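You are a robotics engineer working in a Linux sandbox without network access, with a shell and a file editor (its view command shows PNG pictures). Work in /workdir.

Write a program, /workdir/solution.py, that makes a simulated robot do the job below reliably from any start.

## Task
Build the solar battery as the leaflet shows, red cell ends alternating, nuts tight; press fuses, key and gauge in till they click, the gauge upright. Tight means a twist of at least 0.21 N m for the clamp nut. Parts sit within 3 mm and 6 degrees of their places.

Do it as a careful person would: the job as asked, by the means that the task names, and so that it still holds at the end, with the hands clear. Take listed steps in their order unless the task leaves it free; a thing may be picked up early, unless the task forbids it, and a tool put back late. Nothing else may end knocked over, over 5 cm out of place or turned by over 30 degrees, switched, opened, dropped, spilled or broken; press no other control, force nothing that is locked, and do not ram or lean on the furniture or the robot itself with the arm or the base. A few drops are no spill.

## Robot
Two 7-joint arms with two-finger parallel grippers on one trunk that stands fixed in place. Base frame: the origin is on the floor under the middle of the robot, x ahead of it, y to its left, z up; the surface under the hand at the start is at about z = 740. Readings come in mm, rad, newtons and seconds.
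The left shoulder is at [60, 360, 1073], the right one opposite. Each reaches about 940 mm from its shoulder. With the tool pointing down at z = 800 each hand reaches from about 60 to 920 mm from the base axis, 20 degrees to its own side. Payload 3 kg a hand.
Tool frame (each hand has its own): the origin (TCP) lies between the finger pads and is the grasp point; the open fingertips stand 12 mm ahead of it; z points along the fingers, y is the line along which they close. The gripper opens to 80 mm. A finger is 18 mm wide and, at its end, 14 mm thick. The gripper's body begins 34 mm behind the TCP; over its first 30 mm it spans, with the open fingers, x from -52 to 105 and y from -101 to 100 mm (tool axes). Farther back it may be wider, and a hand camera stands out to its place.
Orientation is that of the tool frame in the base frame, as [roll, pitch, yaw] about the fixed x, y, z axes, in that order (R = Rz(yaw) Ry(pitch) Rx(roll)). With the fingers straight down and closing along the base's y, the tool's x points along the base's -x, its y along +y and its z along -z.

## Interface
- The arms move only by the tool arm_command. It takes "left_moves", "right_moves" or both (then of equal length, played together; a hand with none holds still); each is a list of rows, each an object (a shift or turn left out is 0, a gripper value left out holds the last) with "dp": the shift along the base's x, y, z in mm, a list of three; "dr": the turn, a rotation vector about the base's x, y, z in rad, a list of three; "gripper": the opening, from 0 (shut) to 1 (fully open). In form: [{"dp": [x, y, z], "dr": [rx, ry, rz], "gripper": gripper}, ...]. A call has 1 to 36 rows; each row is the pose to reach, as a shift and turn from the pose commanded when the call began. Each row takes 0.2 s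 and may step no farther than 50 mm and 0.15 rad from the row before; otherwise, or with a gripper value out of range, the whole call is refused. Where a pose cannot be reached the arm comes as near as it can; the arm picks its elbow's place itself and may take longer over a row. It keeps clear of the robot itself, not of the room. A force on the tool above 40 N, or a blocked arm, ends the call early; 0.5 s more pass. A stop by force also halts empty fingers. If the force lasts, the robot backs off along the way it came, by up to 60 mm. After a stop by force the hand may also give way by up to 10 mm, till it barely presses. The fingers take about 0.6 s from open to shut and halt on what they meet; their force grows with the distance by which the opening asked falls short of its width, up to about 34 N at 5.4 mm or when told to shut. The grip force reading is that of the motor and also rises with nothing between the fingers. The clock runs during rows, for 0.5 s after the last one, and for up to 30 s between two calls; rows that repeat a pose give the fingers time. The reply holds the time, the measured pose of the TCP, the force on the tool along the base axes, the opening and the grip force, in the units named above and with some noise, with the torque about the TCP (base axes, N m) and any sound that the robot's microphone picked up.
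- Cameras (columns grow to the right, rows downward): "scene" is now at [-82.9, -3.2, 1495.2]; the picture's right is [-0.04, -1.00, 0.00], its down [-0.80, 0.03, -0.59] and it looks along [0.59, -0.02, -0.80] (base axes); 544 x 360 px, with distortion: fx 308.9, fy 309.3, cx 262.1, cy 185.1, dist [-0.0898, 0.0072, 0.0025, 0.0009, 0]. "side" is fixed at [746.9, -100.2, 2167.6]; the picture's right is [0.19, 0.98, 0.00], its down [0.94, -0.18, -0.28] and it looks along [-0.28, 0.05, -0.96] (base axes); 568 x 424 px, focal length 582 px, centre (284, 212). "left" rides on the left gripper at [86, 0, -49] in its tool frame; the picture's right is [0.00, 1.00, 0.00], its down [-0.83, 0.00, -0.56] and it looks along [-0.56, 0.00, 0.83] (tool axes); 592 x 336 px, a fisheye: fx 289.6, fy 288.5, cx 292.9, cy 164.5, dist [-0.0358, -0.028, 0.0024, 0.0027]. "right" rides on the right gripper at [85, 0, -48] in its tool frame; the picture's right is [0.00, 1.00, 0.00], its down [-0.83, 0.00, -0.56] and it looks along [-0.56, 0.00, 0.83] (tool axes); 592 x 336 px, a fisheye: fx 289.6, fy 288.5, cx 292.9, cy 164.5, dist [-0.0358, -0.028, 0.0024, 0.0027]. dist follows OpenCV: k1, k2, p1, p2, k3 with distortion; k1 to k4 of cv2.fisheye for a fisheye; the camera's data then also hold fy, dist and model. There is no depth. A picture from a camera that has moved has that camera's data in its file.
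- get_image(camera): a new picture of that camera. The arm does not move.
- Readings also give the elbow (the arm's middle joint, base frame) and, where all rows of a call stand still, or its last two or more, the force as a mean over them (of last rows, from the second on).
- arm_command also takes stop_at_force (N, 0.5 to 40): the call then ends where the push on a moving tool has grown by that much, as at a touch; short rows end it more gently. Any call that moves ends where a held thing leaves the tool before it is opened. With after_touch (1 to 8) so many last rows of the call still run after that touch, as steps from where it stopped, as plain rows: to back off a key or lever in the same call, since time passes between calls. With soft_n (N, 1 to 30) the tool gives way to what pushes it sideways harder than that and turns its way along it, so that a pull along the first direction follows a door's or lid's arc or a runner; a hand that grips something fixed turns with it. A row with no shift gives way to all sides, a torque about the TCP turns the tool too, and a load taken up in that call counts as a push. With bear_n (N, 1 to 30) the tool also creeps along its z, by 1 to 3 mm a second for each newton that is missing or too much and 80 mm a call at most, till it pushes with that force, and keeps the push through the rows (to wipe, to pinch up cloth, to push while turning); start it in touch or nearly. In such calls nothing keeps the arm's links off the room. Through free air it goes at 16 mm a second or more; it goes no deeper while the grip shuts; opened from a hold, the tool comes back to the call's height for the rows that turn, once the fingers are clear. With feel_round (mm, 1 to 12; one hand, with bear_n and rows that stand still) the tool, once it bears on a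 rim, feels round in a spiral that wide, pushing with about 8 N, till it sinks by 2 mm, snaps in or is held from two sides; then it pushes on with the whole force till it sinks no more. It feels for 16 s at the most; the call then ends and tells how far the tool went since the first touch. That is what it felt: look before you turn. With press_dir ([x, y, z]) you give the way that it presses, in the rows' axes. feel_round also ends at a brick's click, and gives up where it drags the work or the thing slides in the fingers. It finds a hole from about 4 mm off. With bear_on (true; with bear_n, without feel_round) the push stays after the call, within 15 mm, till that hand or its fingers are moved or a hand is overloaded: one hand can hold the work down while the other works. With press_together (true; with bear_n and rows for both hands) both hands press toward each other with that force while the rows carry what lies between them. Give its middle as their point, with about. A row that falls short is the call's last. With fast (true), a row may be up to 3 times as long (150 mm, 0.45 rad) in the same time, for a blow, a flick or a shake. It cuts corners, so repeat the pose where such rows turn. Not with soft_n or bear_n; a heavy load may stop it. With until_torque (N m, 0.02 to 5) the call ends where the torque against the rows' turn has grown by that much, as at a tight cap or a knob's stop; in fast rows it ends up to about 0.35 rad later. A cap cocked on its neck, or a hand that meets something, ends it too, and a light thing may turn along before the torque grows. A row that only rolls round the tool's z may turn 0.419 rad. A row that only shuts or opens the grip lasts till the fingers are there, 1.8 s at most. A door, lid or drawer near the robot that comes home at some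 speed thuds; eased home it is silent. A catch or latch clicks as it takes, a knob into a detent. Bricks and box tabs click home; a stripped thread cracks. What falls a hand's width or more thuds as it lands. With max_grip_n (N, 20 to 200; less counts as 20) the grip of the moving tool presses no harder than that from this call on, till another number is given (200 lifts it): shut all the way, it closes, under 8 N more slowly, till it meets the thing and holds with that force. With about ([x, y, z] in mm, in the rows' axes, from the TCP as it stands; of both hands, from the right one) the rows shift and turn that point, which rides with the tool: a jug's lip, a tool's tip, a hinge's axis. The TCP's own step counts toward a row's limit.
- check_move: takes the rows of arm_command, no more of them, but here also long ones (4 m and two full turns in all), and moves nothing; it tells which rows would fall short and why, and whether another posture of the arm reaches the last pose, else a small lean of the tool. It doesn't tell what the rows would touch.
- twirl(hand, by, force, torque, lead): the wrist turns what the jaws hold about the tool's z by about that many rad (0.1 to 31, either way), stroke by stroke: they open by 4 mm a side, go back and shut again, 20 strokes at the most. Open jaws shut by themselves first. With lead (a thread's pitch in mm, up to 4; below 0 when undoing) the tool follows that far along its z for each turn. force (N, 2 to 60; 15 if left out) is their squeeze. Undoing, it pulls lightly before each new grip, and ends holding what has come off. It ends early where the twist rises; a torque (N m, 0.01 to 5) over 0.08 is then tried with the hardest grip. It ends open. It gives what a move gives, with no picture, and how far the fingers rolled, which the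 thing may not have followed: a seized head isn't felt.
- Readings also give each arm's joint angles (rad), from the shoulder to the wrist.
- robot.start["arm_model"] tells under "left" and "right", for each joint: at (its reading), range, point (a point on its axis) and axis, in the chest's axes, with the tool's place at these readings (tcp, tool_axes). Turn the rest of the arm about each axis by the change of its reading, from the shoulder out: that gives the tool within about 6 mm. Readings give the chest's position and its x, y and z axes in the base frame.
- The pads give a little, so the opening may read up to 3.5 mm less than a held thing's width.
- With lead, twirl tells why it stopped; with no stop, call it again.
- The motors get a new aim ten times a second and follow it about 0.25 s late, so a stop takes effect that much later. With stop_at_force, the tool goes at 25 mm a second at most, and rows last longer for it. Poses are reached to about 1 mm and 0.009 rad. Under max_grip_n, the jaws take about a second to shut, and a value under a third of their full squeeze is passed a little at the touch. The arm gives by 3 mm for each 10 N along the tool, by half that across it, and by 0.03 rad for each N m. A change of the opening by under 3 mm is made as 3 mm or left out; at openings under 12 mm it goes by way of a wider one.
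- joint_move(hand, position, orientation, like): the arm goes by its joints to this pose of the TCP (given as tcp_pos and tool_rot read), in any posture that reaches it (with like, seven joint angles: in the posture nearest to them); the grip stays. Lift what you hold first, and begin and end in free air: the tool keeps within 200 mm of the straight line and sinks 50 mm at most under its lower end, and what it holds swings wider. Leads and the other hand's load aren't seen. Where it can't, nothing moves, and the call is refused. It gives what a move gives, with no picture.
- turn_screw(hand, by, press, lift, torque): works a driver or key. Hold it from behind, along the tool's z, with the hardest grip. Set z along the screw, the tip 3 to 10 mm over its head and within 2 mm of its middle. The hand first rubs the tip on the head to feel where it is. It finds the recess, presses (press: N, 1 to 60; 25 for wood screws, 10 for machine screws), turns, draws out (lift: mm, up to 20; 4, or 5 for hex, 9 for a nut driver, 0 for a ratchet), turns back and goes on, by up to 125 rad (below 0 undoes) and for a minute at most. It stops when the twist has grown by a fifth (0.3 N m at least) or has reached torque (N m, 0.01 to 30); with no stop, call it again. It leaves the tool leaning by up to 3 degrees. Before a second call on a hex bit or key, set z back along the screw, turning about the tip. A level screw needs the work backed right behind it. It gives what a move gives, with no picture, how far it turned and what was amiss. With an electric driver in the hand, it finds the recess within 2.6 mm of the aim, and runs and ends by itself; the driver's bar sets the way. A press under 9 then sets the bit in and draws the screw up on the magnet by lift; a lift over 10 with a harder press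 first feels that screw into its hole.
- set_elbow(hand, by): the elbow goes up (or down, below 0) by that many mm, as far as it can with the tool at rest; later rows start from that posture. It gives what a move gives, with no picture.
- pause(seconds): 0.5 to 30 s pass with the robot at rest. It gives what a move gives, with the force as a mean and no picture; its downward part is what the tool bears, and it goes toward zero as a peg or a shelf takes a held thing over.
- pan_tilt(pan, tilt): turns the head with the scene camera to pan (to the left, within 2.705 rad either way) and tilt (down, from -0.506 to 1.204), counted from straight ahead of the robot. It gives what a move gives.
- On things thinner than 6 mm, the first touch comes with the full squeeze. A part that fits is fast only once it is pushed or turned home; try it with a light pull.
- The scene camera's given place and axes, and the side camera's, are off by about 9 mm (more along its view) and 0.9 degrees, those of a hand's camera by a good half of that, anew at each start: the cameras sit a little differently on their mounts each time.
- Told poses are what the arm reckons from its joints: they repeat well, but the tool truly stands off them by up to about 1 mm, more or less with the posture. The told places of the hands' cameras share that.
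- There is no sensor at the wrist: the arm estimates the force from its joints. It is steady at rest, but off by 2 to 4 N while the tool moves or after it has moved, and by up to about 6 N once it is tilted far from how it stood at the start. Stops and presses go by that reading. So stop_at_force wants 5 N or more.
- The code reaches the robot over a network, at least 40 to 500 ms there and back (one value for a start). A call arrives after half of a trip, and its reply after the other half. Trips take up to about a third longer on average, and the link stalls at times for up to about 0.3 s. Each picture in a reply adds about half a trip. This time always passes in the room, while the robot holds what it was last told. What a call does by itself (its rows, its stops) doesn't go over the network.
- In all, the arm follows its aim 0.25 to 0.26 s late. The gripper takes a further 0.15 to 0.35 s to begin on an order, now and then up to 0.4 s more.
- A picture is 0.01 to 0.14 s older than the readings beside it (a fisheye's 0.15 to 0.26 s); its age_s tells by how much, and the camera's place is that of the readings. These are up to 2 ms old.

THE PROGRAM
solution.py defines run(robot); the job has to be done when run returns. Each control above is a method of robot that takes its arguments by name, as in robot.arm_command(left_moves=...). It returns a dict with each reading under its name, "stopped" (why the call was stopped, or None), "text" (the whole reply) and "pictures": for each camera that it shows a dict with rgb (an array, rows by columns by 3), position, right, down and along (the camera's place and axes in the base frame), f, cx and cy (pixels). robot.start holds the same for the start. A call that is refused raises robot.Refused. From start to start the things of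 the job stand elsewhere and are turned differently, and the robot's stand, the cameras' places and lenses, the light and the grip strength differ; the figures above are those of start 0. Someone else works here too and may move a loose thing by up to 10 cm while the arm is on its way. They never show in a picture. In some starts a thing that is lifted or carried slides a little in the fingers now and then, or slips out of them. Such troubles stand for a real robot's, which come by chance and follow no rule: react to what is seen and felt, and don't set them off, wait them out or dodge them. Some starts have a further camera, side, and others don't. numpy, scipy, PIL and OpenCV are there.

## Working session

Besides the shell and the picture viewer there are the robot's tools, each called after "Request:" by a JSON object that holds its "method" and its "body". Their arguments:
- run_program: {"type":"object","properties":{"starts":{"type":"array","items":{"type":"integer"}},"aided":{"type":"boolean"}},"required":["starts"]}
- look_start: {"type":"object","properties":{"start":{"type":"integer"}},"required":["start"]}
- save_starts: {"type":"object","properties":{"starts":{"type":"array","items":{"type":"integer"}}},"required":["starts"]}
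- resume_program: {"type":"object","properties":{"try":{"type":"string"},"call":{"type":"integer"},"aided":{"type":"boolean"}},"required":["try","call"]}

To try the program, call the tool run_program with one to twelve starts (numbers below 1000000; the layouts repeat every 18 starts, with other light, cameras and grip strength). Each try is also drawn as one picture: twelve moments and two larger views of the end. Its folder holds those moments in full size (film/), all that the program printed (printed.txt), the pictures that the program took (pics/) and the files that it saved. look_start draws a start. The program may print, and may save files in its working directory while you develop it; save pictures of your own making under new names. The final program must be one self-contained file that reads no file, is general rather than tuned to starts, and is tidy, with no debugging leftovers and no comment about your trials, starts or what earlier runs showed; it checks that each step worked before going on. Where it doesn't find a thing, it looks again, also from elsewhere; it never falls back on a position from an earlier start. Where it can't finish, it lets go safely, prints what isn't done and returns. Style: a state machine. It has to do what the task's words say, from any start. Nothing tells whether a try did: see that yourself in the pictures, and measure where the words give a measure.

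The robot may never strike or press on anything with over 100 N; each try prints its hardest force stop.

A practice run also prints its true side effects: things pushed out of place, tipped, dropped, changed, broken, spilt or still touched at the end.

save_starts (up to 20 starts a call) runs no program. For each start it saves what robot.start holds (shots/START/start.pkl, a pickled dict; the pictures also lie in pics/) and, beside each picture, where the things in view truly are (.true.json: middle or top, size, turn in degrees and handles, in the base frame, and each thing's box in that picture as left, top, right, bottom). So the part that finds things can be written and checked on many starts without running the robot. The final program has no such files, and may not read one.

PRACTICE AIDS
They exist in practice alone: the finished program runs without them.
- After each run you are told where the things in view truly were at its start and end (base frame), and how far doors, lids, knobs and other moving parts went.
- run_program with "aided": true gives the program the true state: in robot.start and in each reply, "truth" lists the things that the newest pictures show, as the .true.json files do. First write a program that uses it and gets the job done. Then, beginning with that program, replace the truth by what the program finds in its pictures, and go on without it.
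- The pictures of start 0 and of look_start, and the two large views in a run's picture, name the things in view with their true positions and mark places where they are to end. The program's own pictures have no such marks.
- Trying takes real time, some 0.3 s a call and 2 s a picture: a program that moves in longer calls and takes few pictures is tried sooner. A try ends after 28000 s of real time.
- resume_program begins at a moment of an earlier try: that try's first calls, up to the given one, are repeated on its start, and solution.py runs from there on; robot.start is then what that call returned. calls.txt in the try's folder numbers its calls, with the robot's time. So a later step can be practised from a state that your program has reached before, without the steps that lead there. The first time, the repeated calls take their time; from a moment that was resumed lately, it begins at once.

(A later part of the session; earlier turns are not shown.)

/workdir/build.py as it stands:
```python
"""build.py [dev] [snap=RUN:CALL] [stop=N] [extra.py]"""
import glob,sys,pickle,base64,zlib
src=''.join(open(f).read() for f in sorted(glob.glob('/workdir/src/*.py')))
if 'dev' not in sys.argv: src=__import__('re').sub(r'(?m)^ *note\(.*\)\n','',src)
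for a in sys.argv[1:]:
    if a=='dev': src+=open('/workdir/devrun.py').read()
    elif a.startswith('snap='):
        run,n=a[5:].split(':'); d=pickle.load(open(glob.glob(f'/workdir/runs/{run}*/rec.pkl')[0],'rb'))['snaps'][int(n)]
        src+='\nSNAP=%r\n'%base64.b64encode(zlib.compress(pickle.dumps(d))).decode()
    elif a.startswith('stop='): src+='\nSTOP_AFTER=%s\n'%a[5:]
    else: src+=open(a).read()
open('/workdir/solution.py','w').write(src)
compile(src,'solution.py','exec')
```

```bash
cd /workdir && cat src/e_arm.py src/h_motion.py
```

```text
# ---------------------------------------------------------------- an arm

ROW_SHIFT, ROW_TURN, MOST_ROWS = 45.0, 0.135, 36
WRIST_RADIUS, GIVE = 62.0, 0.33


def yaw_and_tilt(T):
    """A tool's orientation as a turn about the vertical from DOWN, followed by a tilt."""
    tilt = swing(-Z, T[:3, 2])
    return heading(rot(-tilt) @ T[:3, :3] @ DOWN), tilt


def between(A, B, winding=0, shift=ROW_SHIFT, turn=ROW_TURN):
    """Evenly spaced tool poses after A up to B; winding adds full turns about the vertical."""
    (yaw_a, tilt_a), (yaw_b, tilt_b) = yaw_and_tilt(A), yaw_and_tilt(B)
    yaw, way = wrap(yaw_b - yaw_a) + 2 * PI * winding, B[:3, 3] - A[:3, 3]
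    lean = max(length(tilt_a), length(tilt_b))
    swept = math.hypot(yaw, length(tilt_b - tilt_a)) * (1 + 0.25 * lean)
    n = max(1, math.ceil(length(way) / shift), math.ceil(swept / turn))
    return [pose(A[:3, 3] + way * t, rot(tilt_a + (tilt_b - tilt_a) * t) @ rot(Z * (yaw_a + yaw * t)) @ DOWN)
            for t in np.arange(1, n + 1) / n]


class Arm:
    def __init__(self, robot, name):
        self.robot, self.name, self.side = robot, name, 1 if name == "left" else -1
        model = robot.start["arm_model"][name]
        chest = pose(robot.start["chest position"], np.array(robot.start["chest axes"]).T)
        self.zero, self.limits = np.array(model["at"]), np.array(model["range"])
        self.pivots, self.axes = apply(chest, model["point"]), unit(model["axis"]) @ chest[:3, :3].T
        self.home = chest @ pose(model["tcp"], np.array(model["tool_axes"]).T)
        self.lens = Lens()
        self.held = self.grip = self.in_hand = None
        self.clicks = 0
        self.read(robot.start)
        ready = pose([460, 360 * self.side, 1075], DOWN)
        course = self.course(self.joints, self.T, ready)
        self.ready = (course[1], ready) if course else (self.joints, self.T)

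    def read(self, reply):
        own = {key[len(self.name) + 1:]: value for key, value in reply.items() if key.startswith(self.name + "_")}
        self.T = pose(own["tcp_pos"], Rotation.from_euler("xyz", own["tool_rot"]).as_matrix())
        self.joints, self.opening = np.array(own["joint angles"]), own["grip_width"]
        self.force, self.torque = np.array(own["contact_force"]), np.array(own["torque"])
        self.text = reply["text"]
        self.clicks += any(line.startswith("heard") and ("snap" in line or "click" in line) for line in self.text.split("\n"))
        if self.held:
            self.held.T = self.T @ self.in_hand

    def chain(self, joints):
        """The tool's pose at these joint angles, a point on each joint's axis, and the axes."""
        R, at, pivots, axes = np.eye(3), np.zeros(3), [], []
        for pivot, axis, turn in zip(self.pivots, self.axes, joints - self.zero):
            pivots.append(R @ pivot + at)
            axes.append(R @ axis)
            R = R @ rot(axis * turn)
            at = pivots[-1] - R @ pivot
        return pose(at, R) @ self.home, np.array(pivots), np.array(axes)

    def wrist(self, joints):
        """The middles of balls that hold the wrist and the near half of the forearm."""
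        T, pivots, axes = self.chain(joints)
        crank = np.linspace(pivots[5], apply(T, -Z * 215), 3)
        forearm = np.linspace(pivots[5], (pivots[5] + pivots[3]) / 2, 5)
        return np.vstack([crank, forearm + 45 * axes[5], forearm - 45 * axes[5]])

    def follow(self, joints, poses):
        """The joint angles after moving through the poses, or None if one is out of comfortable reach."""
        spare = np.array([0.15, 0.15, 0.15, 0.08, 0.15, 0.1, 0.25])
        low, high = np.minimum(self.limits[:, 0] + spare, joints), np.maximum(self.limits[:, 1] - spare, joints)
        low[3] = min(0.6, joints[3])
        for goal in poses:
            for _ in range(8):
                T, pivots, axes = self.chain(joints)
                error = np.r_[(goal[:3, 3] - T[:3, 3]) / 300, cv2.Rodrigues(goal[:3, :3] @ T[:3, :3].T)[0][:, 0]]
                if length(error) < 0.01:
                    break
                jacobian = np.hstack([np.cross(axes, T[:3, 3] - pivots) / 300, axes]).T
                step = jacobian.T @ np.linalg.solve(jacobian @ jacobian.T + 0.002 * np.eye(6), error)
                joints = np.clip(joints + step, low, high)
            else:
                return None
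        return joints

    def course(self, joints, A, B):
        """The winding by which the tool gets from A to B, and the joint angles there; None if there is no way."""
        turn = wrap(yaw_and_tilt(B)[0] - yaw_and_tilt(A)[0])
        for winding in (0, -int(np.sign(turn))):
            wrist = joints[6] + self.side * (turn + 2 * PI * winding)
            if self.limits[6, 0] - 1.5 < wrist < self.limits[6, 1] + 1.5:
                there = self.follow(joints, between(A, B, winding, 150, 0.5))
                if there is not None:
                    return winding, there
        return None

    def play(self, poses, opening=None, **options):
        """Moves through the poses. Returns why the robot stopped early, or None."""
        while poses:
            turns = np.cumsum([length(rotvec(b @ inv(a))) for a, b in zip([self.T] + poses, poses)])
            n = min(MOST_ROWS, int(np.searchsorted(turns, 3.0)))
            rows = [{"dp": (T[:3, 3] - self.T[:3, 3]).tolist(), "dr": rotvec(T @ inv(self.T)).tolist()} for T in poses[:n]]
            if opening is not None:
                rows[0]["gripper"] = float(np.clip(opening / FULL_OPENING, 0, 1))
            reply = self.robot.arm_command(**{self.name + "_moves": rows}, **options)
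            self.read(reply)
            if reply["stopped"] or "out of reach" in self.text:
                return reply["stopped"] or "out of reach"
            poses = poses[n:] and between(self.T, poses[n]) + poses[n + 1:]
        return None

    def travel(self, poses, opening=None):
        """Moves through free air and comes to rest."""
        stopped = self.play(poses + poses[-1:], opening)
        if stopped or length(self.T[:3, 3] - poses[-1][:3, 3]) > 12:
            raise Trouble(f"the {self.name} arm was stopped: {stopped or 'it fell short'}")

    def line(self, goal, opening=None, shift=ROW_SHIFT):
        self.travel(between(self.T, goal, shift=shift), opening)

    def usual_posture(self):
        """The joint angles that the planner expects at the tool's pose, if the arm has drifted away from them."""
        course = self.course(*self.ready, self.T)
        return course[1] if course and np.abs(course[1] - self.joints).max() > 0.35 else None

    def take_posture(self, joints, T):
        """Goes by the joints to a pose, in the posture nearest to these angles, if the robot allows it."""
        orientation = Rotation.from_matrix(T[:3, :3]).as_euler("xyz")
        with suppress(self.robot.Refused):
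            self.read(self.robot.joint_move(hand=self.name, position=T[:3, 3].tolist(),
                                            orientation=orientation.tolist(), like=joints.tolist()))

    def unwound(self, spare):
        """The tool's pose, rolled as far as it takes to have the last joint that far from its ends."""
        roll = np.clip(self.joints[6], self.limits[6, 0] + spare, self.limits[6, 1] - spare) - self.joints[6]
        return turned(self.T, self.chain(self.joints)[2][6] * roll, self.T[:3, 3])

    def fingers(self, opening):
        """Opens or shuts the fingers and waits for them."""
        self.play([self.T] * 3, opening)

    def let_go(self, opening):
        self.held = self.grip = None
        self.fingers(opening)

    def touch(self, goal, force, step):
        """Goes slowly to a goal, or till it touches something. Tells whether it did."""
        return bool(self.play(between(self.T, goal, shift=step) + [goal], stop_at_force=force))

    def press(self, force, rows=6, **options):
        """Pushes straight down with a force, and eases off again."""
        self.play([self.T] * rows, bear_n=force, press_dir=[0, 0, -1], **options)
        self.play([shifted(self.T, Z * GIVE * max(0.0, self.force[2] - 2))] * 2)

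    def twirl(self, by, torque):
        """Screws down what stands between the fingers. Tells whether the torque was reached."""
        reply = self.robot.twirl(hand=self.name, by=by, force=20, torque=torque, lead=PITCH)
        self.read(reply)
        return "torque asked" in (reply["stopped"] or "")

    def wring(self, by):
        """Grips as hard as it can and screws down by a further angle."""
        self.fingers(0)
        self.play([turned(self.T, -Z * turn, self.T[:3, 3]) for turn in [*fenced(0, by, 0.04), by]])

    def has_lost(self):
        """Whether the fingers have closed over the place of what they held."""
        return self.opening < (4 if self.grip.rough else self.grip.width - 5)


# ---------------------------------------------------------------- moving and looking

CRUISE_Z = TABLE_Z + 180
ELBOW_ROOM, FARTHEST_ASIDE = 370.0, 760.0


def camera_pose(target, distance, yaw, lean):
    """The tool pose whose camera looks at the target, leaning that far from straight down."""
    axes = rot(Z * yaw) @ rot(Y * (CAMERA_PITCH - lean)) @ DOWN
    return pose(target - axes @ (distance * CAMERA_AXIS + CAMERA_PLACE), axes)


class Mover:
    """Both arms amid the known things."""

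    def __init__(self, robot):
        self.robot = robot
        self.arms = [Arm(robot, "right"), Arm(robot, "left")]
        self.case, self.things = None, []

    def other(self, arm):
        return self.arms[arm is self.arms[0]]

    def around(self, *excepted):
        """The things that stand somewhere, but for these."""
        held = [arm.held for arm in self.arms]
        return [thing for thing in self.things if thing not in excepted and thing not in held]

    def room_for(self, arm, T, opening, *excepted):
        """The spare room of the hand, with what it holds, at a pose."""
        things, other = self.around(*excepted), self.other(arm)
        least = clearance(T, opening, things)
        if arm.held:
            carried = Thing(arm.held.shape, T @ arm.in_hand)
            least = min([least] + [things_gap(carried, thing) for thing in things])
        if length(T[:3, 3] - other.T[:3, 3]) < 550:
            least = min(least, hands_clearance(T, opening, other.T, other.opening))
        return least

    def admits(self, arm, T, opening):
        return stretch(arm, T) < 20 and self.room_for(arm, T, opening) >= 0

    def cruising(self, arm, T, extra):
        """The pose raised, if need be, till the hand and what it holds pass over all but the leaflet."""
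        low = hand_points(T, arm.opening)[:, 2].min()
        if arm.held:
            low = min(low, foot_of(Thing(arm.held.shape, T @ arm.in_hand)))
        return shifted(T, Z * max(0.0, CRUISE_Z + extra - low))

    def ways(self, arm, goal):
        """Lists of stops on the way to the goal, the safest first."""
        for extra in (0, 50, 120):
            over_here, over_there = self.cruising(arm, arm.T, extra), self.cruising(arm, goal, extra)
            yield [over_here, over_there, goal]
            yield [over_here, shifted(over_here, -X * (70 + extra)), shifted(over_there, -X * (70 + extra)), over_there, goal]
            level = pose([450, (arm.T[1, 3] + goal[1, 3]) / 2, max(1000, over_here[2, 3], over_there[2, 3])], DOWN)
            yield [over_here, level, over_there, goal]
        yield from ([over_there, goal], [over_here, goal], [level, over_there, goal], [over_here, level, goal], [level, goal])

    def route(self, arm, goal, opening):
        """The poses up, across and down to the goal; None if no way is clear and in reach."""
        needed = min(12, self.room_for(arm, arm.T, arm.opening), self.room_for(arm, goal, opening)) - 2
        for stops in self.ways(arm, goal) if self.admits(arm, goal, opening) else ():
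            poses, joints, at = [], arm.joints, arm.T
            for stop in stops:
                course = arm.course(joints, at, stop)
                if course is None:
                    break
                if not np.allclose(stop, at):
                    poses += between(at, stop, course[0])
                    if stop is not goal and length(stop[:3, 3] - at[:3, 3]) > 60:
                        poses.append(stop)
                joints, at = course[1], stop
            else:
                if wrist_clearance(arm, joints, self.around()) >= 0 and all(
                        self.room_for(arm, T, opening if T[2, 3] > arm.T[2, 3] else arm.opening) >= needed for T in poses):
                    return poses or [goal]
        return None

    def reach(self, arm, goals, opening=None):
        """Goes to the first of the goals to which there is a way, if need be from the ready posture. Tells whether it did."""
        width = arm.opening if opening is None else opening
        for afresh in (False, True):
            if afresh:
                goals = [goal for goal in goals if self.admits(arm, goal, width) and arm.course(*arm.ready, goal)]
                if goals:
                    self.get_ready(arm)
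            if poses := next(filter(None, (self.route(arm, goal, width) for goal in goals)), None):
                arm.travel(poses, opening)
                return True
        return False

    def get_ready(self, arm):
        """Brings the arm to the pose and posture from which the planner reckons."""
        joints, T = arm.ready
        arm.travel(self.route(arm, T, arm.opening) or between(arm.T, self.cruising(arm, arm.T, 130)))
        if np.abs(joints - arm.joints).max() > 0.3:
            arm.take_posture(joints, T)

    def go(self, arm, goals, opening=None):
        """Like reach, once the other arm is out of the way."""
        other = self.other(arm)
        farthest = max(other.side * T[1, 3] for T in (arm.T, goals[0]))
        if not other.held and other.side * other.T[1, 3] < min(farthest + ELBOW_ROOM, FARTHEST_ASIDE) - 5:
            self.park(other, max(farthest, other.side * self.case.T[1, 3] + 120))
        self.straighten(arm)
        return self.reach(arm, goals, opening)

    def straighten(self, arm):
        """The elbow creeps round as the arm works; this brings it back, with the empty hand well clear of all."""
        if not arm.held and arm.usual_posture() is not None:
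            high = self.cruising(arm, arm.T, 50)
            if self.room_for(arm, high, arm.opening) >= FAR and arm.follow(arm.joints, [high]) is not None:
                arm.line(high)
                if (joints := arm.usual_posture()) is not None:
                    arm.take_posture(joints, arm.T)

    def park(self, arm, farthest):
        """Takes the arm aside, so that the other one can come that far over to its side."""
        aside = arm.side * np.clip(farthest + ELBOW_ROOM, 330, FARTHEST_ASIDE)
        places = itertools.product((420, 520), (1080, 1000), (0, -0.8 * arm.side))
        if not self.reach(arm, [pose([x, aside, z], rot(Z * yaw) @ DOWN) for x, z, yaw in places]):
            raise Trouble(f"the {arm.name} arm finds no way aside")
        self.straighten(arm)

    def look(self, arm):
        """A view from the hand's camera. Its place is reckoned from the tool's, so that the two agree."""
        picture = self.robot.get_image(camera=arm.name)["pictures"][arm.name]
        return View(dict(picture, position=apply(arm.T, CAMERA_PLACE)), arm.lens, [(a.T, a.opening) for a in self.arms])

    def look_at(self, arm, target, distance, yaws, leans):
        """A view of the target from the first pose that can be had, or None."""
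        goals = [camera_pose(target, distance, yaw, lean) for yaw in yaws for lean in leans]
        return self.look(arm) if self.go(arm, goals) else None
```

```bash
cd /workdir && export OMP_NUM_THREADS=1 OPENBLAS_NUM_THREADS=1 && (timeout 550 python3 smoke.py 0 1 4 5 6 8 11 14 16 2>&1 | grep -E "^(start|calls|not done|Trace)" | cut -c1-200); python3 build.py && python3 lint.py; awk 'length>130' solution.py | wc -l; wc -l solution.py
```

```text
calls 566 cpu 22 done 20 troubles []
start 0 calls 361 rows 2692
calls 540 cpu 42 done 20 troubles []
start 1 calls 346 rows 2481
calls 578 cpu 61 done 20 troubles []
start 4 calls 370 rows 2793
calls 561 cpu 80 done 20 troubles []
start 5 calls 360 rows 2693
calls 569 cpu 98 done 20 troubles []
start 6 calls 361 rows 2719
calls 548 cpu 119 done 20 troubles []
start 8 calls 351 rows 2665
calls 605 cpu 140 done 20 troubles []
start 11 calls 387 rows 3033
calls 599 cpu 163 done 20 troubles []
start 14 calls 385 rows 2890
calls 548 cpu 181 done 20 troubles []
start 16 calls 350 rows 2530
once: []
undefined: set()
2392 lines; long: []
comments: [' alone, its middle is only half as high.']
blank runs [] hdr []
0
2391 solution.py
```

```bash
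cd /workdir && cp -r src old/src_run034 && cp solution.py old/solution_run034.py
```

```text
(no output)
```

Request:
{"method": "run_program", "body": {"starts": [108,109,110,111,112,113,114,115,116,117,118,119]}}

```text
start 108: the program ran to its end; ended at 1470 s after 681 calls; force stops 0; side effects: none; picture: runs/034_start108/film.png
truly, at the start (base frame, mm): battery cell middle [319.0, 203.0, 798.0], turned -23.0 degrees; battery cell middle [402.0, 362.0, 798.0], turned 139.0 degrees; battery cell middle [584.0, 258.0, 798.0], turned 74.0 degrees; battery cell middle [509.0, 181.0, 798.0], turned -58.0 degrees; insulating plate middle [417.0, 275.0, 782.0], turned -92.0 degrees; copper link middle [606.0, -7.0, 749.0], turned -133.0 degrees; insulating plate middle [415.0, 230.0, 782.0], turned -92.0 degrees; copper link middle [283.0, 52.0, 749.0], turned 96.0 degrees; insulating plate middle [413.0, 185.0, 782.0], turned -92.0 degrees; copper link middle [462.0, -184.0, 749.0], turned -8.0 degrees; red terminal middle [440.0, -258.0, 761.0], turned -73.0 degrees; black terminal middle [418.0, -328.0, 761.0], turned -132.0 degrees; pressure plate middle [342.0, 13.0, 746.0], turned -91.0 degrees; clamp nut middle [458.0, -466.0, 748.0], turned 126.0 degrees; clamp nut middle [684.0, -277.0, 748.0], turned -178.0 degrees; red fuse middle [583.0, -472.0, 744.0], turned 82.0 degrees
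truly, at the end (base frame, mm): battery cell middle [519.0, 22.0, 806.0], turned 90.0 degrees; battery cell middle [520.0, -66.0, 806.0], turned 90.0 degrees; battery cell middle [520.0, 66.0, 806.0], turned -90.0 degrees; battery cell middle [520.0, -22.0, 806.0], turned -90.0 degrees; insulating plate middle [520.0, 44.0, 785.0], turned -90.0 degrees; copper link middle [534.0, 44.0, 865.0], turned -90.0 degrees; insulating plate middle [519.0, 0.0, 785.0], turned 90.0 degrees; copper link middle [535.0, -44.0, 865.0], turned 90.0 degrees; insulating plate middle [520.0, -44.0, 785.0], turned -90.0 degrees; copper link middle [505.0, 0.0, 865.0], turned -90.0 degrees; red terminal middle [505.0, 67.0, 877.0], turned -74.0 degrees; black terminal middle [505.0, -66.0, 877.0], turned -131.0 degrees; pressure plate middle [520.0, -1.0, 881.0], turned -90.0 degrees; clamp nut middle [520.0, 110.0, 896.0], turned 94.0 degrees; clamp nut middle [520.0, -110.0, 896.0], turned 150.0 degrees; red fuse middle [440.0, 98.0, 777.0], turned 90.0 degrees
red fuse: in place and clicked
blue fuse: in place and clicked
yellow fuse: the yellow fuse is not where it was
yellow fuse: in place and clicked
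key: in place and clicked
gauge: in place and clicked
insulating plate: in place
insulating plate: in place
insulating plate: in place
cell: in place
cell: in place
cell: in place
cell: in place
link: in place
link: the right arm was stopped: stopped in row 7 (right hand): the held thing left the tool; the commanded pose is now the measured one
link: in place
link: in place
red terminal: in place
black terminal: in place
pressure plate: in place
nut: in place and tight
nut: in place and tight
the battery is built

start 109: the program ran to its end; ended at 1329 s after 594 calls; force stops 0; side effects: none; picture: runs/034_start109/film.png
truly, at the start (base frame, mm): battery cell middle [580.0, 462.0, 798.0], turned -173.0 degrees; battery cell middle [707.0, 40.0, 798.0], turned 35.0 degrees; battery cell middle [603.0, 231.0, 798.0], turned 110.0 degrees; battery cell middle [692.0, 377.0, 798.0], turned 169.0 degrees; insulating plate middle [492.0, 329.0, 782.0], turned -99.0 degrees; copper link middle [463.0, -299.0, 749.0], turned -16.0 degrees; insulating plate middle [485.0, 285.0, 782.0], turned -99.0 degrees; copper link middle [487.0, -216.0, 749.0], turned 105.0 degrees; insulating plate middle [478.0, 240.0, 782.0], turned -99.0 degrees; copper link middle [801.0, -392.0, 749.0], turned -69.0 degrees; red terminal middle [441.0, -174.0, 761.0], turned 112.0 degrees; black terminal middle [710.0, -196.0, 761.0], turned -13.0 degrees; pressure plate middle [410.0, 54.0, 746.0], turned 88.0 degrees; clamp nut middle [651.0, -493.0, 748.0], turned -6.0 degrees; clamp nut middle [389.0, -209.0, 748.0], turned -116.0 degrees; red fuse middle [492.0, -478.0, 744.0], turned -127.0 degrees
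truly, at the end (base frame, mm): battery cell middle [620.0, 66.0, 806.0], turned -90.0 degrees; battery cell middle [620.0, -67.0, 806.0], turned 90.0 degrees; battery cell middle [620.0, 22.0, 806.0], turned 90.0 degrees; battery cell middle [620.0, -22.0, 806.0], turned -90.0 degrees; insulating plate middle [620.0, 44.0, 785.0], turned 90.0 degrees; copper link middle [606.0, 0.0, 865.0], turned 90.0 degrees; insulating plate middle [620.0, 0.0, 785.0], turned -90.0 degrees; copper link middle [636.0, 44.0, 865.0], turned 90.0 degrees; insulating plate middle [620.0, -44.0, 785.0], turned -90.0 degrees; copper link middle [636.0, -44.0, 865.0], turned -90.0 degrees; red terminal middle [606.0, 66.0, 877.0], turned 112.0 degrees; black terminal middle [605.0, -66.0, 877.0], turned -13.0 degrees; pressure plate middle [619.0, -1.0, 881.0], turned -90.0 degrees; clamp nut middle [620.0, -110.0, 896.0], turned -38.0 degrees; clamp nut middle [620.0, 110.0, 896.0], turned -146.0 degrees; red fuse middle [540.0, 98.0, 777.0], turned 90.0 degrees
red fuse: in place and clicked
blue fuse: in place and clicked
yellow fuse: in place and clicked
key: in place and clicked
gauge: in place and clicked
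insulating plate: in place
insulating plate: in place
insulating plate: in place
cell: in place
cell: in place
cell: in place
cell: in place
link: in place
link: in place
link: in place
red terminal: in place
black terminal: in place
pressure plate: in place
nut: in place and tight
nut: in place and tight
the battery is built

start 110: the program ran to its end; ended at 1595 s after 661 calls; force stops 0; side effects: none; picture: runs/034_start110/film.png
truly, at the start (base frame, mm): battery cell middle [639.0, 82.0, 798.0], turned -1.0 degrees; battery cell middle [574.0, 182.0, 798.0], turned -26.0 degrees; battery cell middle [440.0, 351.0, 798.0], turned 146.0 degrees; battery cell middle [735.0, 227.0, 798.0], turned -138.0 degrees; insulating plate middle [352.0, 229.0, 782.0], turned -79.0 degrees; copper link middle [430.0, -448.0, 749.0], turned -174.0 degrees; insulating plate middle [361.0, 185.0, 782.0], turned -79.0 degrees; copper link middle [527.0, -235.0, 749.0], turned -87.0 degrees; insulating plate middle [369.0, 140.0, 782.0], turned -79.0 degrees; copper link middle [451.0, -242.0, 749.0], turned -136.0 degrees; red terminal middle [479.0, -322.0, 761.0], turned 85.0 degrees; black terminal middle [322.0, -272.0, 761.0], turned -145.0 degrees; pressure plate middle [371.0, -43.0, 746.0], turned -97.0 degrees; clamp nut middle [367.0, -201.0, 748.0], turned 0.0 degrees; clamp nut middle [373.0, -286.0, 748.0], turned -170.0 degrees; red fuse middle [327.0, -126.0, 751.0], turned -97.0 degrees
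truly, at the end (base frame, mm): battery cell middle [570.0, -116.0, 806.0], turned 90.0 degrees; battery cell middle [569.0, 16.0, 806.0], turned -90.0 degrees; battery cell middle [569.0, -27.0, 806.0], turned 90.0 degrees; battery cell middle [569.0, -71.0, 806.0], turned -90.0 degrees; insulating plate middle [570.0, -94.0, 785.0], turned 90.0 degrees; copper link middle [585.0, -94.0, 865.0], turned -90.0 degrees; insulating plate middle [569.0, -50.0, 785.0], turned -90.0 degrees; copper link middle [585.0, -5.0, 865.0], turned -90.0 degrees; insulating plate middle [570.0, -6.0, 785.0], turned -90.0 degrees; copper link middle [554.0, -49.0, 865.0], turned -90.0 degrees; red terminal middle [555.0, 16.0, 877.0], turned 84.0 degrees; black terminal middle [555.0, -115.0, 877.0], turned -24.0 degrees; pressure plate middle [570.0, -51.0, 881.0], turned -90.0 degrees; clamp nut middle [570.0, 60.0, 896.0], turned 0.0 degrees; clamp nut middle [570.0, -160.0, 896.0], turned 161.0 degrees; red fuse middle [490.0, 48.0, 777.0], turned 91.0 degrees
red fuse: in place and clicked
blue fuse: in place and clicked
yellow fuse: in place and clicked
key: in place and clicked
gauge: in place and clicked
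insulating plate: in place
insulating plate: in place
insulating plate: in place
cell: in place
cell: in place
cell: in place
cell: in place
link: in place
link: in place
link: in place
red terminal: in place
black terminal: in place
pressure plate: in place
nut: in place and tight
nut: in place and tight
the battery is built

start 111: the program ran to its end; ended at 1637 s after 763 calls; force stops 0; side effects: none; picture: runs/034_start111/film.png
truly, at the start (base frame, mm): battery cell middle [656.0, 310.0, 798.0], turned 113.0 degrees; battery cell middle [346.0, 537.0, 798.0], turned -90.0 degrees; battery cell middle [764.0, 524.0, 798.0], turned -136.0 degrees; battery cell middle [685.0, 582.0, 798.0], turned -41.0 degrees; insulating plate middle [502.0, 383.0, 782.0], turned -63.0 degrees; copper link middle [524.0, -260.0, 749.0], turned -67.0 degrees; insulating plate middle [522.0, 343.0, 782.0], turned -63.0 degrees; copper link middle [416.0, -378.0, 749.0], turned -3.0 degrees; insulating plate middle [543.0, 303.0, 782.0], turned -63.0 degrees; copper link middle [554.0, -402.0, 749.0], turned -29.0 degrees; red terminal middle [397.0, -90.0, 761.0], turned 81.0 degrees; black terminal middle [413.0, 25.0, 761.0], turned 129.0 degrees; pressure plate middle [356.0, 196.0, 746.0], turned 93.0 degrees; clamp nut middle [688.0, -208.0, 748.0], turned -122.0 degrees; clamp nut middle [612.0, -328.0, 748.0], turned -113.0 degrees; red fuse middle [507.0, -170.0, 744.0], turned 112.0 degrees
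truly, at the end (base frame, mm): battery cell middle [570.0, 122.0, 806.0], turned 89.0 degrees; battery cell middle [570.0, 78.0, 806.0], turned -91.0 degrees; battery cell middle [570.0, 33.0, 806.0], turned 90.0 degrees; battery cell middle [570.0, 166.0, 806.0], turned -90.0 degrees; insulating plate middle [569.0, 56.0, 785.0], turned -90.0 degrees; copper link middle [556.0, 100.0, 865.0], turned -90.0 degrees; insulating plate middle [570.0, 143.0, 785.0], turned -90.0 degrees; copper link middle [586.0, 56.0, 865.0], turned 90.0 degrees; insulating plate middle [570.0, 100.0, 785.0], turned -90.0 degrees; copper link middle [585.0, 145.0, 865.0], turned 90.0 degrees; red terminal middle [555.0, 166.0, 877.0], turned 68.0 degrees; black terminal middle [556.0, 33.0, 877.0], turned 128.0 degrees; pressure plate middle [571.0, 99.0, 881.0], turned -90.0 degrees; clamp nut middle [570.0, -10.0, 896.0], turned -152.0 degrees; clamp nut middle [570.0, 210.0, 896.0], turned -132.0 degrees; red fuse middle [490.0, 198.0, 777.0], turned 90.0 degrees
red fuse: in place and clicked
blue fuse: in place and clicked
yellow fuse: in place and clicked
key: in place and clicked
gauge: in place and clicked
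insulating plate: in place
insulating plate: in place
insulating plate: the left arm was stopped: stopped in row 4 (left hand): the held thing left the tool; the commanded pose is now the measured one
insulating plate: the left arm was stopped: stopped in row 5 (left hand): the held thing left the tool; the commanded pose is now the measured one
insulating plate: it does not sit in its place
insulating plate: in place
cell: in place
cell: in place
cell: the left arm was stopped: stopped in row 4 (left hand): the held thing left the tool; the commanded pose is now the measured one
cell: in place
cell: in place
link: in place
link: in place
link: in place
red terminal: in place
black terminal: in place
pressure plate: in place
nut: in place and tight
nut: in place and tight
the battery is built

start 112: the program ran to its end; ended at 1641 s after 698 calls; force stops 0; side effects: none; picture: runs/034_start112/film.png
truly, at the start (base frame, mm): battery cell middle [756.0, 428.0, 798.0], turned 35.0 degrees; battery cell middle [664.0, 361.0, 798.0], turned -102.0 degrees; battery cell middle [655.0, 420.0, 798.0], turned -60.0 degrees; battery cell middle [715.0, 654.0, 798.0], turned -124.0 degrees; insulating plate middle [517.0, 508.0, 782.0], turned -105.0 degrees; copper link middle [510.0, -32.0, 749.0], turned -12.0 degrees; insulating plate middle [505.0, 464.0, 782.0], turned -105.0 degrees; copper link middle [496.0, -98.0, 749.0], turned 135.0 degrees; insulating plate middle [493.0, 421.0, 782.0], turned -105.0 degrees; copper link middle [505.0, -223.0, 749.0], turned 176.0 degrees; red terminal middle [489.0, -321.0, 761.0], turned 5.0 degrees; black terminal middle [365.0, 50.0, 761.0], turned -173.0 degrees; pressure plate middle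 [449.0, 139.0, 746.0], turned -94.0 degrees; clamp nut middle [608.0, -299.0, 748.0], turned 180.0 degrees; clamp nut middle [432.0, -105.0, 748.0], turned 103.0 degrees; red fuse middle [560.0, -142.0, 744.0], turned 44.0 degrees
truly, at the end (base frame, mm): battery cell middle [620.0, 129.0, 806.0], turned -90.0 degrees; battery cell middle [619.0, 173.0, 806.0], turned 90.0 degrees; battery cell middle [619.0, 217.0, 806.0], turned -90.0 degrees; battery cell middle [620.0, 84.0, 806.0], turned 90.0 degrees; insulating plate middle [620.0, 150.0, 785.0], turned 90.0 degrees; insulating plate middle [620.0, 194.0, 785.0], turned 90.0 degrees; copper link middle [634.0, 195.0, 865.0], turned 90.0 degrees; insulating plate middle [620.0, 106.0, 785.0], turned -90.0 degrees; copper link middle [604.0, 151.0, 865.0], turned -90.0 degrees; red terminal middle [605.0, 217.0, 877.0], turned 5.0 degrees; black terminal middle [606.0, 84.0, 877.0], turned -173.0 degrees; pressure plate middle [620.0, 151.0, 881.0], turned -90.0 degrees; clamp nut middle [620.0, 40.0, 896.0], turned 128.0 degrees; clamp nut middle [619.0, 260.0, 896.0], turned 69.0 degrees; red fuse middle [539.0, 248.0, 777.0], turned -90.0 degrees; blue fuse middle [540.0, 202.0, 777.0], turned 90.0 degrees
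red fuse: the red fuse is not where it was
red fuse: in place and clicked
blue fuse: in place and clicked
yellow fuse: in place and clicked
key: in place and clicked
gauge: in place and clicked
insulating plate: in place
insulating plate: in place
insulating plate: in place
cell: in place
cell: in place
cell: in place
cell: the left arm was stopped: stopped in row 4 (left hand): the held thing left the tool; the commanded pose is now the measured one
cell: in place
link: in place
link: in place
link: in place
red terminal: in place
black terminal: in place
pressure plate: in place
nut: in place and tight
nut: in place and tight
the battery is built

start 113: the program ran to its end; ended at 1321 s after 617 calls; force stops 0; side effects: none; picture: runs/034_start113/film.png
truly, at the start (base frame, mm): battery cell middle [566.0, 379.0, 798.0], turned -122.0 degrees; battery cell middle [358.0, 354.0, 798.0], turned 60.0 degrees; battery cell middle [723.0, 554.0, 798.0], turned -124.0 degrees; battery cell middle [502.0, 548.0, 798.0], turned -58.0 degrees; insulating plate middle [449.0, 448.0, 782.0], turned -81.0 degrees; copper link middle [445.0, -217.0, 749.0], turned 111.0 degrees; insulating plate middle [455.0, 404.0, 782.0], turned -81.0 degrees; copper link middle [516.0, -324.0, 749.0], turned 128.0 degrees; insulating plate middle [462.0, 359.0, 782.0], turned -81.0 degrees; copper link middle [516.0, -133.0, 749.0], turned -130.0 degrees; red terminal middle [640.0, 103.0, 761.0], turned -24.0 degrees; black terminal middle [528.0, -70.0, 761.0], turned -39.0 degrees; pressure plate middle [361.0, 139.0, 746.0], turned -102.0 degrees; clamp nut middle [333.0, -139.0, 748.0], turned -84.0 degrees; clamp nut middle [672.0, -201.0, 748.0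], turned -23.0 degrees; red fuse middle [460.0, -65.0, 744.0], turned -31.0 degrees
truly, at the end (base frame, mm): battery cell middle [569.0, 217.0, 806.0], turned -90.0 degrees; battery cell middle [570.0, 84.0, 806.0], turned 90.0 degrees; battery cell middle [570.0, 128.0, 806.0], turned -90.0 degrees; battery cell middle [570.0, 173.0, 806.0], turned 90.0 degrees; insulating plate middle [569.0, 194.0, 785.0], turned -90.0 degrees; copper link middle [585.0, 106.0, 865.0], turned 90.0 degrees; insulating plate middle [570.0, 150.0, 785.0], turned 90.0 degrees; copper link middle [556.0, 150.0, 865.0], turned 90.0 degrees; insulating plate middle [570.0, 106.0, 785.0], turned -90.0 degrees; copper link middle [585.0, 194.0, 865.0], turned -90.0 degrees; red terminal middle [554.0, 216.0, 877.0], turned 66.0 degrees; black terminal middle [555.0, 84.0, 877.0], turned -39.0 degrees; pressure plate middle [569.0, 150.0, 881.0], turned -90.0 degrees; clamp nut middle [570.0, 260.0, 896.0], turned -116.0 degrees; clamp nut middle [570.0, 40.0, 896.0], turned -53.0 degrees; red fuse middle [490.0, 248.0, 777.0], turned -90.0 degrees
red fuse: in place and clicked
blue fuse: in place and clicked
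yellow fuse: in place and clicked
key: in place and clicked
gauge: in place and clicked
insulating plate: in place
insulating plate: in place
insulating plate: in place
cell: in place
cell: in place
cell: in place
cell: in place
link: in place
link: in place
link: in place
red terminal: in place
black terminal: in place
pressure plate: in place
nut: in place and tight
nut: in place and tight
the battery is built

start 114: the program ran to its end; ended at 1422 s after 657 calls; force stops 0; side effects: none; picture: runs/034_start114/film.png
truly, at the start (base frame, mm): battery cell middle [651.0, 71.0, 798.0], turned -156.0 degrees; battery cell middle [437.0, 364.0, 798.0], turned 81.0 degrees; battery cell middle [405.0, 275.0, 798.0], turned 102.0 degrees; battery cell middle [623.0, 389.0, 798.0], turned 168.0 degrees; insulating plate middle [606.0, 290.0, 782.0], turned -112.0 degrees; copper link middle [354.0, -357.0, 749.0], turned 179.0 degrees; insulating plate middle [589.0, 248.0, 782.0], turned -112.0 degrees; copper link middle [523.0, -262.0, 749.0], turned 23.0 degrees; insulating plate middle [572.0, 207.0, 782.0], turned -112.0 degrees; copper link middle [792.0, -249.0, 749.0], turned -177.0 degrees; red terminal middle [580.0, -417.0, 761.0], turned 65.0 degrees; black terminal middle [456.0, -358.0, 761.0], turned -145.0 degrees; pressure plate middle [388.0, 42.0, 746.0], turned -95.0 degrees; clamp nut middle [372.0, -300.0, 748.0], turned 51.0 degrees; clamp nut middle [714.0, -432.0, 748.0], turned -66.0 degrees; red fuse middle [522.0, -355.0, 744.0], turned 69.0 degrees
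truly, at the end (base frame, mm): battery cell middle [570.0, -66.0, 806.0], turned 90.0 degrees; battery cell middle [570.0, 66.0, 806.0], turned -90.0 degrees; battery cell middle [569.0, -22.0, 806.0], turned -90.0 degrees; battery cell middle [570.0, 22.0, 806.0], turned 90.0 degrees; insulating plate middle [570.0, -44.0, 785.0], turned 90.0 degrees; copper link middle [554.0, 1.0, 865.0], turned -90.0 degrees; insulating plate middle [570.0, 0.0, 785.0], turned -91.0 degrees; copper link middle [585.0, 44.0, 865.0], turned 90.0 degrees; insulating plate middle [570.0, 44.0, 785.0], turned -90.0 degrees; copper link middle [585.0, -44.0, 865.0], turned -90.0 degrees; red terminal middle [555.0, 67.0, 877.0], turned 65.0 degrees; black terminal middle [555.0, -66.0, 877.0], turned -145.0 degrees; pressure plate middle [569.0, -1.0, 881.0], turned -90.0 degrees; clamp nut middle [570.0, -110.0, 896.0], turned 21.0 degrees; clamp nut middle [570.0, 110.0, 896.0], turned -90.0 degrees; red fuse middle [490.0, 98.0, 777.0], turned -89.0 degrees
red fuse: in place and clicked
blue fuse: in place and clicked
yellow fuse: in place and clicked
key: in place and clicked
gauge: in place and clicked
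insulating plate: in place
insulating plate: in place
insulating plate: in place
cell: the left arm was stopped: stopped in row 6 (left hand): the held thing left the tool; the commanded pose is now the measured one
cell: in place
cell: in place
cell: in place
cell: in place
link: in place
link: in place
link: in place
red terminal: in place
black terminal: in place
pressure plate: in place
nut: in place and tight
nut: in place and tight
the battery is built

start 115: the program ran to its end; ended at 1365 s after 616 calls; force stops 0; side effects: none; picture: runs/034_start115/film.png
truly, at the start (base frame, mm): battery cell middle [623.0, 106.0, 798.0], turned 167.0 degrees; battery cell middle [298.0, 224.0, 798.0], turned -26.0 degrees; battery cell middle [461.0, 492.0, 798.0], turned -63.0 degrees; battery cell middle [509.0, 204.0, 798.0], turned -51.0 degrees; insulating plate middle [393.0, 286.0, 782.0], turned -85.0 degrees; copper link middle [672.0, -250.0, 749.0], turned 61.0 degrees; insulating plate middle [397.0, 241.0, 782.0], turned -85.0 degrees; copper link middle [447.0, -199.0, 749.0], turned -28.0 degrees; insulating plate middle [402.0, 196.0, 782.0], turned -85.0 degrees; copper link middle [488.0, -266.0, 749.0], turned 59.0 degrees; red terminal middle [626.0, -208.0, 761.0], turned -93.0 degrees; black terminal middle [357.0, -294.0, 761.0], turned 37.0 degrees; pressure plate middle [285.0, 35.0, 746.0], turned -90.0 degrees; clamp nut middle [402.0, -351.0, 748.0], turned -158.0 degrees; clamp nut middle [462.0, -408.0, 748.0], turned 114.0 degrees; red fuse middle [307.0, -143.0, 744.0], turned -88.0 degrees
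truly, at the end (base frame, mm): battery cell middle [519.0, 21.0, 806.0], turned 90.0 degrees; battery cell middle [520.0, -67.0, 806.0], turned 90.0 degrees; battery cell middle [519.0, -22.0, 806.0], turned -91.0 degrees; battery cell middle [520.0, 66.0, 806.0], turned -90.0 degrees; insulating plate middle [519.0, 44.0, 785.0], turned -90.0 degrees; copper link middle [535.0, -44.0, 865.0], turned 90.0 degrees; insulating plate middle [520.0, 0.0, 785.0], turned 90.0 degrees; copper link middle [504.0, -1.0, 865.0], turned -90.0 degrees; insulating plate middle [519.0, -45.0, 785.0], turned -90.0 degrees; copper link middle [534.0, 44.0, 865.0], turned 90.0 degrees; red terminal middle [505.0, 66.0, 877.0], turned -93.0 degrees; black terminal middle [504.0, -66.0, 877.0], turned -173.0 degrees; pressure plate middle [519.0, -1.0, 881.0], turned -90.0 degrees; clamp nut middle [519.0, -110.0, 896.0], turned 176.0 degrees; clamp nut middle [520.0, 110.0, 896.0], turned 88.0 degrees; red fuse middle [440.0, 99.0, 777.0], turned -90.0 degrees
red fuse: in place and clicked
blue fuse: in place and clicked
yellow fuse: in place and clicked
key: in place and clicked
gauge: in place and clicked
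insulating plate: in place
insulating plate: in place
insulating plate: in place
cell: in place
cell: in place
cell: in place
cell: in place
link: in place
link: in place
link: in place
red terminal: in place
black terminal: in place
pressure plate: in place
nut: in place and tight
nut: in place and tight
the battery is built

start 116: the program ran to its end; ended at 1487 s after 664 calls; force stops 0; side effects: none; picture: runs/034_start116/film.png
truly, at the start (base frame, mm): battery cell middle [679.0, 59.0, 798.0], turned -175.0 degrees; battery cell middle [552.0, 315.0, 798.0], turned 86.0 degrees; battery cell middle [326.0, 391.0, 798.0], turned 67.0 degrees; battery cell middle [638.0, 536.0, 798.0], turned -97.0 degrees; insulating plate middle [416.0, 481.0, 782.0], turned -80.0 degrees; copper link middle [431.0, -67.0, 749.0], turned -107.0 degrees; insulating plate middle [424.0, 437.0, 782.0], turned -80.0 degrees; copper link middle [759.0, -161.0, 749.0], turned 126.0 degrees; insulating plate middle [432.0, 393.0, 782.0], turned -80.0 degrees; copper link middle [388.0, -284.0, 749.0], turned -132.0 degrees; red terminal middle [386.0, -30.0, 761.0], turned 26.0 degrees; black terminal middle [402.0, -212.0, 761.0], turned -10.0 degrees; pressure plate middle [345.0, 186.0, 746.0], turned -93.0 degrees; clamp nut middle [336.0, -33.0, 748.0], turned -94.0 degrees; clamp nut middle [434.0, -359.0, 748.0], turned 120.0 degrees; red fuse middle [449.0, -289.0, 744.0], turned -96.0 degrees
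truly, at the end (base frame, mm): battery cell middle [569.0, 171.0, 806.0], turned 90.0 degrees; battery cell middle [569.0, 128.0, 806.0], turned -90.0 degrees; battery cell middle [569.0, 83.0, 806.0], turned 90.0 degrees; battery cell middle [570.0, 216.0, 806.0], turned -91.0 degrees; insulating plate middle [569.0, 194.0, 785.0], turned -90.0 degrees; copper link middle [585.0, 194.0, 865.0], turned -90.0 degrees; insulating plate middle [570.0, 150.0, 785.0], turned 90.0 degrees; copper link middle [584.0, 106.0, 865.0], turned 90.0 degrees; insulating plate middle [569.0, 105.0, 785.0], turned 90.0 degrees; copper link middle [555.0, 150.0, 865.0], turned -90.0 degrees; red terminal middle [556.0, 217.0, 877.0], turned 26.0 degrees; black terminal middle [555.0, 83.0, 877.0], turned -11.0 degrees; pressure plate middle [570.0, 149.0, 881.0], turned -90.0 degrees; clamp nut middle [570.0, 260.0, 896.0], turned -126.0 degrees; clamp nut middle [570.0, 40.0, 896.0], turned 93.0 degrees; red fuse middle [490.0, 247.0, 777.0], turned 90.0 degrees
red fuse: in place and clicked
blue fuse: the blue fuse is not where it was
blue fuse: in place and clicked
yellow fuse: in place and clicked
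key: in place and clicked
gauge: in place and clicked
insulating plate: in place
insulating plate: in place
insulating plate: in place
cell: in place
cell: in place
cell: in place
cell: in place
link: in place
link: in place
link: in place
red terminal: in place
black terminal: in place
pressure plate: the pressure plate is not where it was
pressure plate: in place
nut: in place and tight
nut: in place and tight
the battery is built

start 117: the program ran to its end; ended at 1382 s after 653 calls; force stops 0; side effects: none; picture: runs/034_start117/film.png
truly, at the start (base frame, mm): battery cell middle [608.0, -76.0, 798.0], turned 9.0 degrees; battery cell middle [336.0, 361.0, 798.0], turned -165.0 degrees; battery cell middle [599.0, 82.0, 798.0], turned -7.0 degrees; battery cell middle [525.0, 212.0, 798.0], turned 170.0 degrees; insulating plate middle [421.0, 342.0, 782.0], turned -84.0 degrees; copper link middle [441.0, -490.0, 749.0], turned -52.0 degrees; insulating plate middle [426.0, 297.0, 782.0], turned -84.0 degrees; copper link middle [426.0, -257.0, 749.0], turned 11.0 degrees; insulating plate middle [431.0, 252.0, 782.0], turned -84.0 degrees; copper link middle [716.0, -266.0, 749.0], turned -172.0 degrees; red terminal middle [356.0, -163.0, 761.0], turned 130.0 degrees; black terminal middle [537.0, -435.0, 761.0], turned -102.0 degrees; pressure plate middle [336.0, 40.0, 746.0], turned 98.0 degrees; clamp nut middle [302.0, -412.0, 748.0], turned -148.0 degrees; clamp nut middle [409.0, -313.0, 748.0], turned -134.0 degrees; red fuse middle [289.0, -194.0, 744.0], turned 144.0 degrees
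truly, at the end (base frame, mm): battery cell middle [520.0, 23.0, 806.0], turned 90.0 degrees; battery cell middle [519.0, -66.0, 806.0], turned 90.0 degrees; battery cell middle [519.0, -21.0, 806.0], turned -90.0 degrees; battery cell middle [519.0, 66.0, 806.0], turned -90.0 degrees; insulating plate middle [519.0, -44.0, 785.0], turned 90.0 degrees; copper link middle [535.0, 45.0, 865.0], turned 90.0 degrees; insulating plate middle [519.0, 44.0, 785.0], turned -90.0 degrees; copper link middle [504.0, 2.0, 865.0], turned 90.0 degrees; insulating plate middle [519.0, 0.0, 785.0], turned 90.0 degrees; copper link middle [534.0, -43.0, 865.0], turned -90.0 degrees; red terminal middle [505.0, 66.0, 877.0], turned 130.0 degrees; black terminal middle [505.0, -66.0, 877.0], turned -102.0 degrees; pressure plate middle [519.0, 0.0, 881.0], turned -90.0 degrees; clamp nut middle [519.0, -110.0, 896.0], turned 150.0 degrees; clamp nut middle [519.0, 110.0, 896.0], turned -166.0 degrees; red fuse middle [439.0, 98.0, 777.0], turned -90.0 degrees
red fuse: in place and clicked
blue fuse: in place and clicked
yellow fuse: in place and clicked
key: in place and clicked
gauge: in place and clicked
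insulating plate: in place
insulating plate: in place
insulating plate: in place
cell: in place
cell: in place
cell: in place
cell: in place
link: in place
link: in place
link: in place
red terminal: in place
black terminal: in place
pressure plate: in place
nut: in place and tight
nut: in place and tight
the battery is built

start 118: the program ran to its end; ended at 1628 s after 614 calls; force stops 0; side effects: none; picture: runs/034_start118/film.png
truly, at the start (base frame, mm): battery cell middle [650.0, 549.0, 798.0], turned -26.0 degrees; battery cell middle [665.0, 361.0, 798.0], turned 132.0 degrees; battery cell middle [723.0, 464.0, 798.0], turned 150.0 degrees; battery cell middle [839.0, 475.0, 798.0], turned -43.0 degrees; insulating plate middle [492.0, 500.0, 782.0], turned -78.0 degrees; copper link middle [508.0, -69.0, 749.0], turned -6.0 degrees; insulating plate middle [502.0, 456.0, 782.0], turned -78.0 degrees; copper link middle [386.0, 15.0, 749.0], turned -117.0 degrees; insulating plate middle [511.0, 412.0, 782.0], turned -78.0 degrees; copper link middle [440.0, -292.0, 749.0], turned 159.0 degrees; red terminal middle [488.0, -174.0, 761.0], turned 116.0 degrees; black terminal middle [740.0, 137.0, 761.0], turned 134.0 degrees; pressure plate middle [401.0, 238.0, 746.0], turned 97.0 degrees; clamp nut middle [581.0, -302.0, 748.0], turned 87.0 degrees; clamp nut middle [835.0, -170.0, 748.0], turned 85.0 degrees; red fuse middle [459.0, -17.0, 744.0], turned 45.0 degrees
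truly, at the end (base frame, mm): battery cell middle [619.0, 217.0, 806.0], turned -89.0 degrees; battery cell middle [620.0, 85.0, 806.0], turned 90.0 degrees; battery cell middle [619.0, 172.0, 806.0], turned 90.0 degrees; battery cell middle [619.0, 129.0, 806.0], turned -90.0 degrees; insulating plate middle [619.0, 106.0, 785.0], turned -90.0 degrees; copper link middle [605.0, 150.0, 865.0], turned -90.0 degrees; insulating plate middle [619.0, 195.0, 785.0], turned 90.0 degrees; insulating plate middle [619.0, 151.0, 785.0], turned -90.0 degrees; copper link middle [635.0, 107.0, 865.0], turned 91.0 degrees; red terminal middle [605.0, 217.0, 877.0], turned 117.0 degrees; black terminal middle [606.0, 85.0, 877.0], turned 133.0 degrees; pressure plate middle [619.0, 150.0, 881.0], turned -90.0 degrees; clamp nut middle [619.0, 260.0, 896.0], turned 59.0 degrees; clamp nut middle [619.0, 40.0, 896.0], turned 60.0 degrees; red fuse middle [539.0, 248.0, 777.0], turned -90.0 degrees; blue fuse middle [539.0, 202.0, 777.0], turned 90.0 degrees
red fuse: in place and clicked
blue fuse: in place and clicked
yellow fuse: the yellow fuse is not where it was
yellow fuse: in place and clicked
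key: in place and clicked
gauge: in place and clicked
insulating plate: in place
insulating plate: in place
insulating plate: in place
cell: in place
cell: in place
cell: in place
cell: in place
link: in place
link: in place
link: in place
red terminal: in place
black terminal: in place
pressure plate: in place
nut: in place and tight
nut: in place and tight
the battery is built

start 119: the program ran to its end; ended at 1551 s after 683 calls; force stops 0; side effects: none; picture: runs/034_start119/film.png
truly, at the start (base frame, mm): battery cell middle [627.0, 479.0, 798.0], turned -175.0 degrees; battery cell middle [369.0, 360.0, 798.0], turned 148.0 degrees; battery cell middle [445.0, 627.0, 798.0], turned 154.0 degrees; battery cell middle [614.0, 328.0, 798.0], turned 85.0 degrees; insulating plate middle [463.0, 523.0, 782.0], turned -90.0 degrees; copper link middle [337.0, -48.0, 749.0], turned 18.0 degrees; insulating plate middle [463.0, 478.0, 782.0], turned -90.0 degrees; copper link middle [452.0, -186.0, 749.0], turned -44.0 degrees; insulating plate middle [463.0, 433.0, 782.0], turned -90.0 degrees; copper link middle [269.0, -251.0, 749.0], turned -90.0 degrees; red terminal middle [434.0, -26.0, 761.0], turned -93.0 degrees; black terminal middle [424.0, -121.0, 761.0], turned -151.0 degrees; pressure plate middle [342.0, 128.0, 746.0], turned 92.0 degrees; clamp nut middle [509.0, -292.0, 748.0], turned -163.0 degrees; clamp nut middle [572.0, -281.0, 748.0], turned -43.0 degrees; red fuse middle [342.0, -124.0, 744.0], turned 176.0 degrees
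truly, at the end (base frame, mm): battery cell middle [520.0, 83.0, 806.0], turned 90.0 degrees; battery cell middle [520.0, 128.0, 806.0], turned -90.0 degrees; battery cell middle [520.0, 172.0, 806.0], turned 90.0 degrees; battery cell middle [519.0, 216.0, 806.0], turned -90.0 degrees; insulating plate middle [520.0, 194.0, 785.0], turned -90.0 degrees; copper link middle [534.0, 194.0, 865.0], turned 89.0 degrees; insulating plate middle [519.0, 150.0, 785.0], turned -90.0 degrees; copper link middle [504.0, 149.0, 865.0], turned -89.0 degrees; insulating plate middle [520.0, 106.0, 785.0], turned -90.0 degrees; copper link middle [535.0, 105.0, 865.0], turned -90.0 degrees; red terminal middle [505.0, 216.0, 877.0], turned -93.0 degrees; black terminal middle [504.0, 82.0, 877.0], turned -152.0 degrees; pressure plate middle [520.0, 149.0, 881.0], turned -90.0 degrees; clamp nut middle [520.0, 40.0, 896.0], turned 167.0 degrees; clamp nut middle [520.0, 260.0, 896.0], turned -73.0 degrees; red fuse middle [440.0, 247.0, 777.0], turned 90.0 degrees
red fuse: in place and clicked
blue fuse: in place and clicked
yellow fuse: in place and clicked
key: in place and clicked
gauge: in place and clicked
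insulating plate: in place
insulating plate: in place
insulating plate: in place
cell: in place
cell: in place
cell: in place
cell: in place
link: in place
link: in place
link: in place
red terminal: in place
black terminal: in place
pressure plate: in place
nut: in place and tight
nut: in place and tight
the battery is built
```

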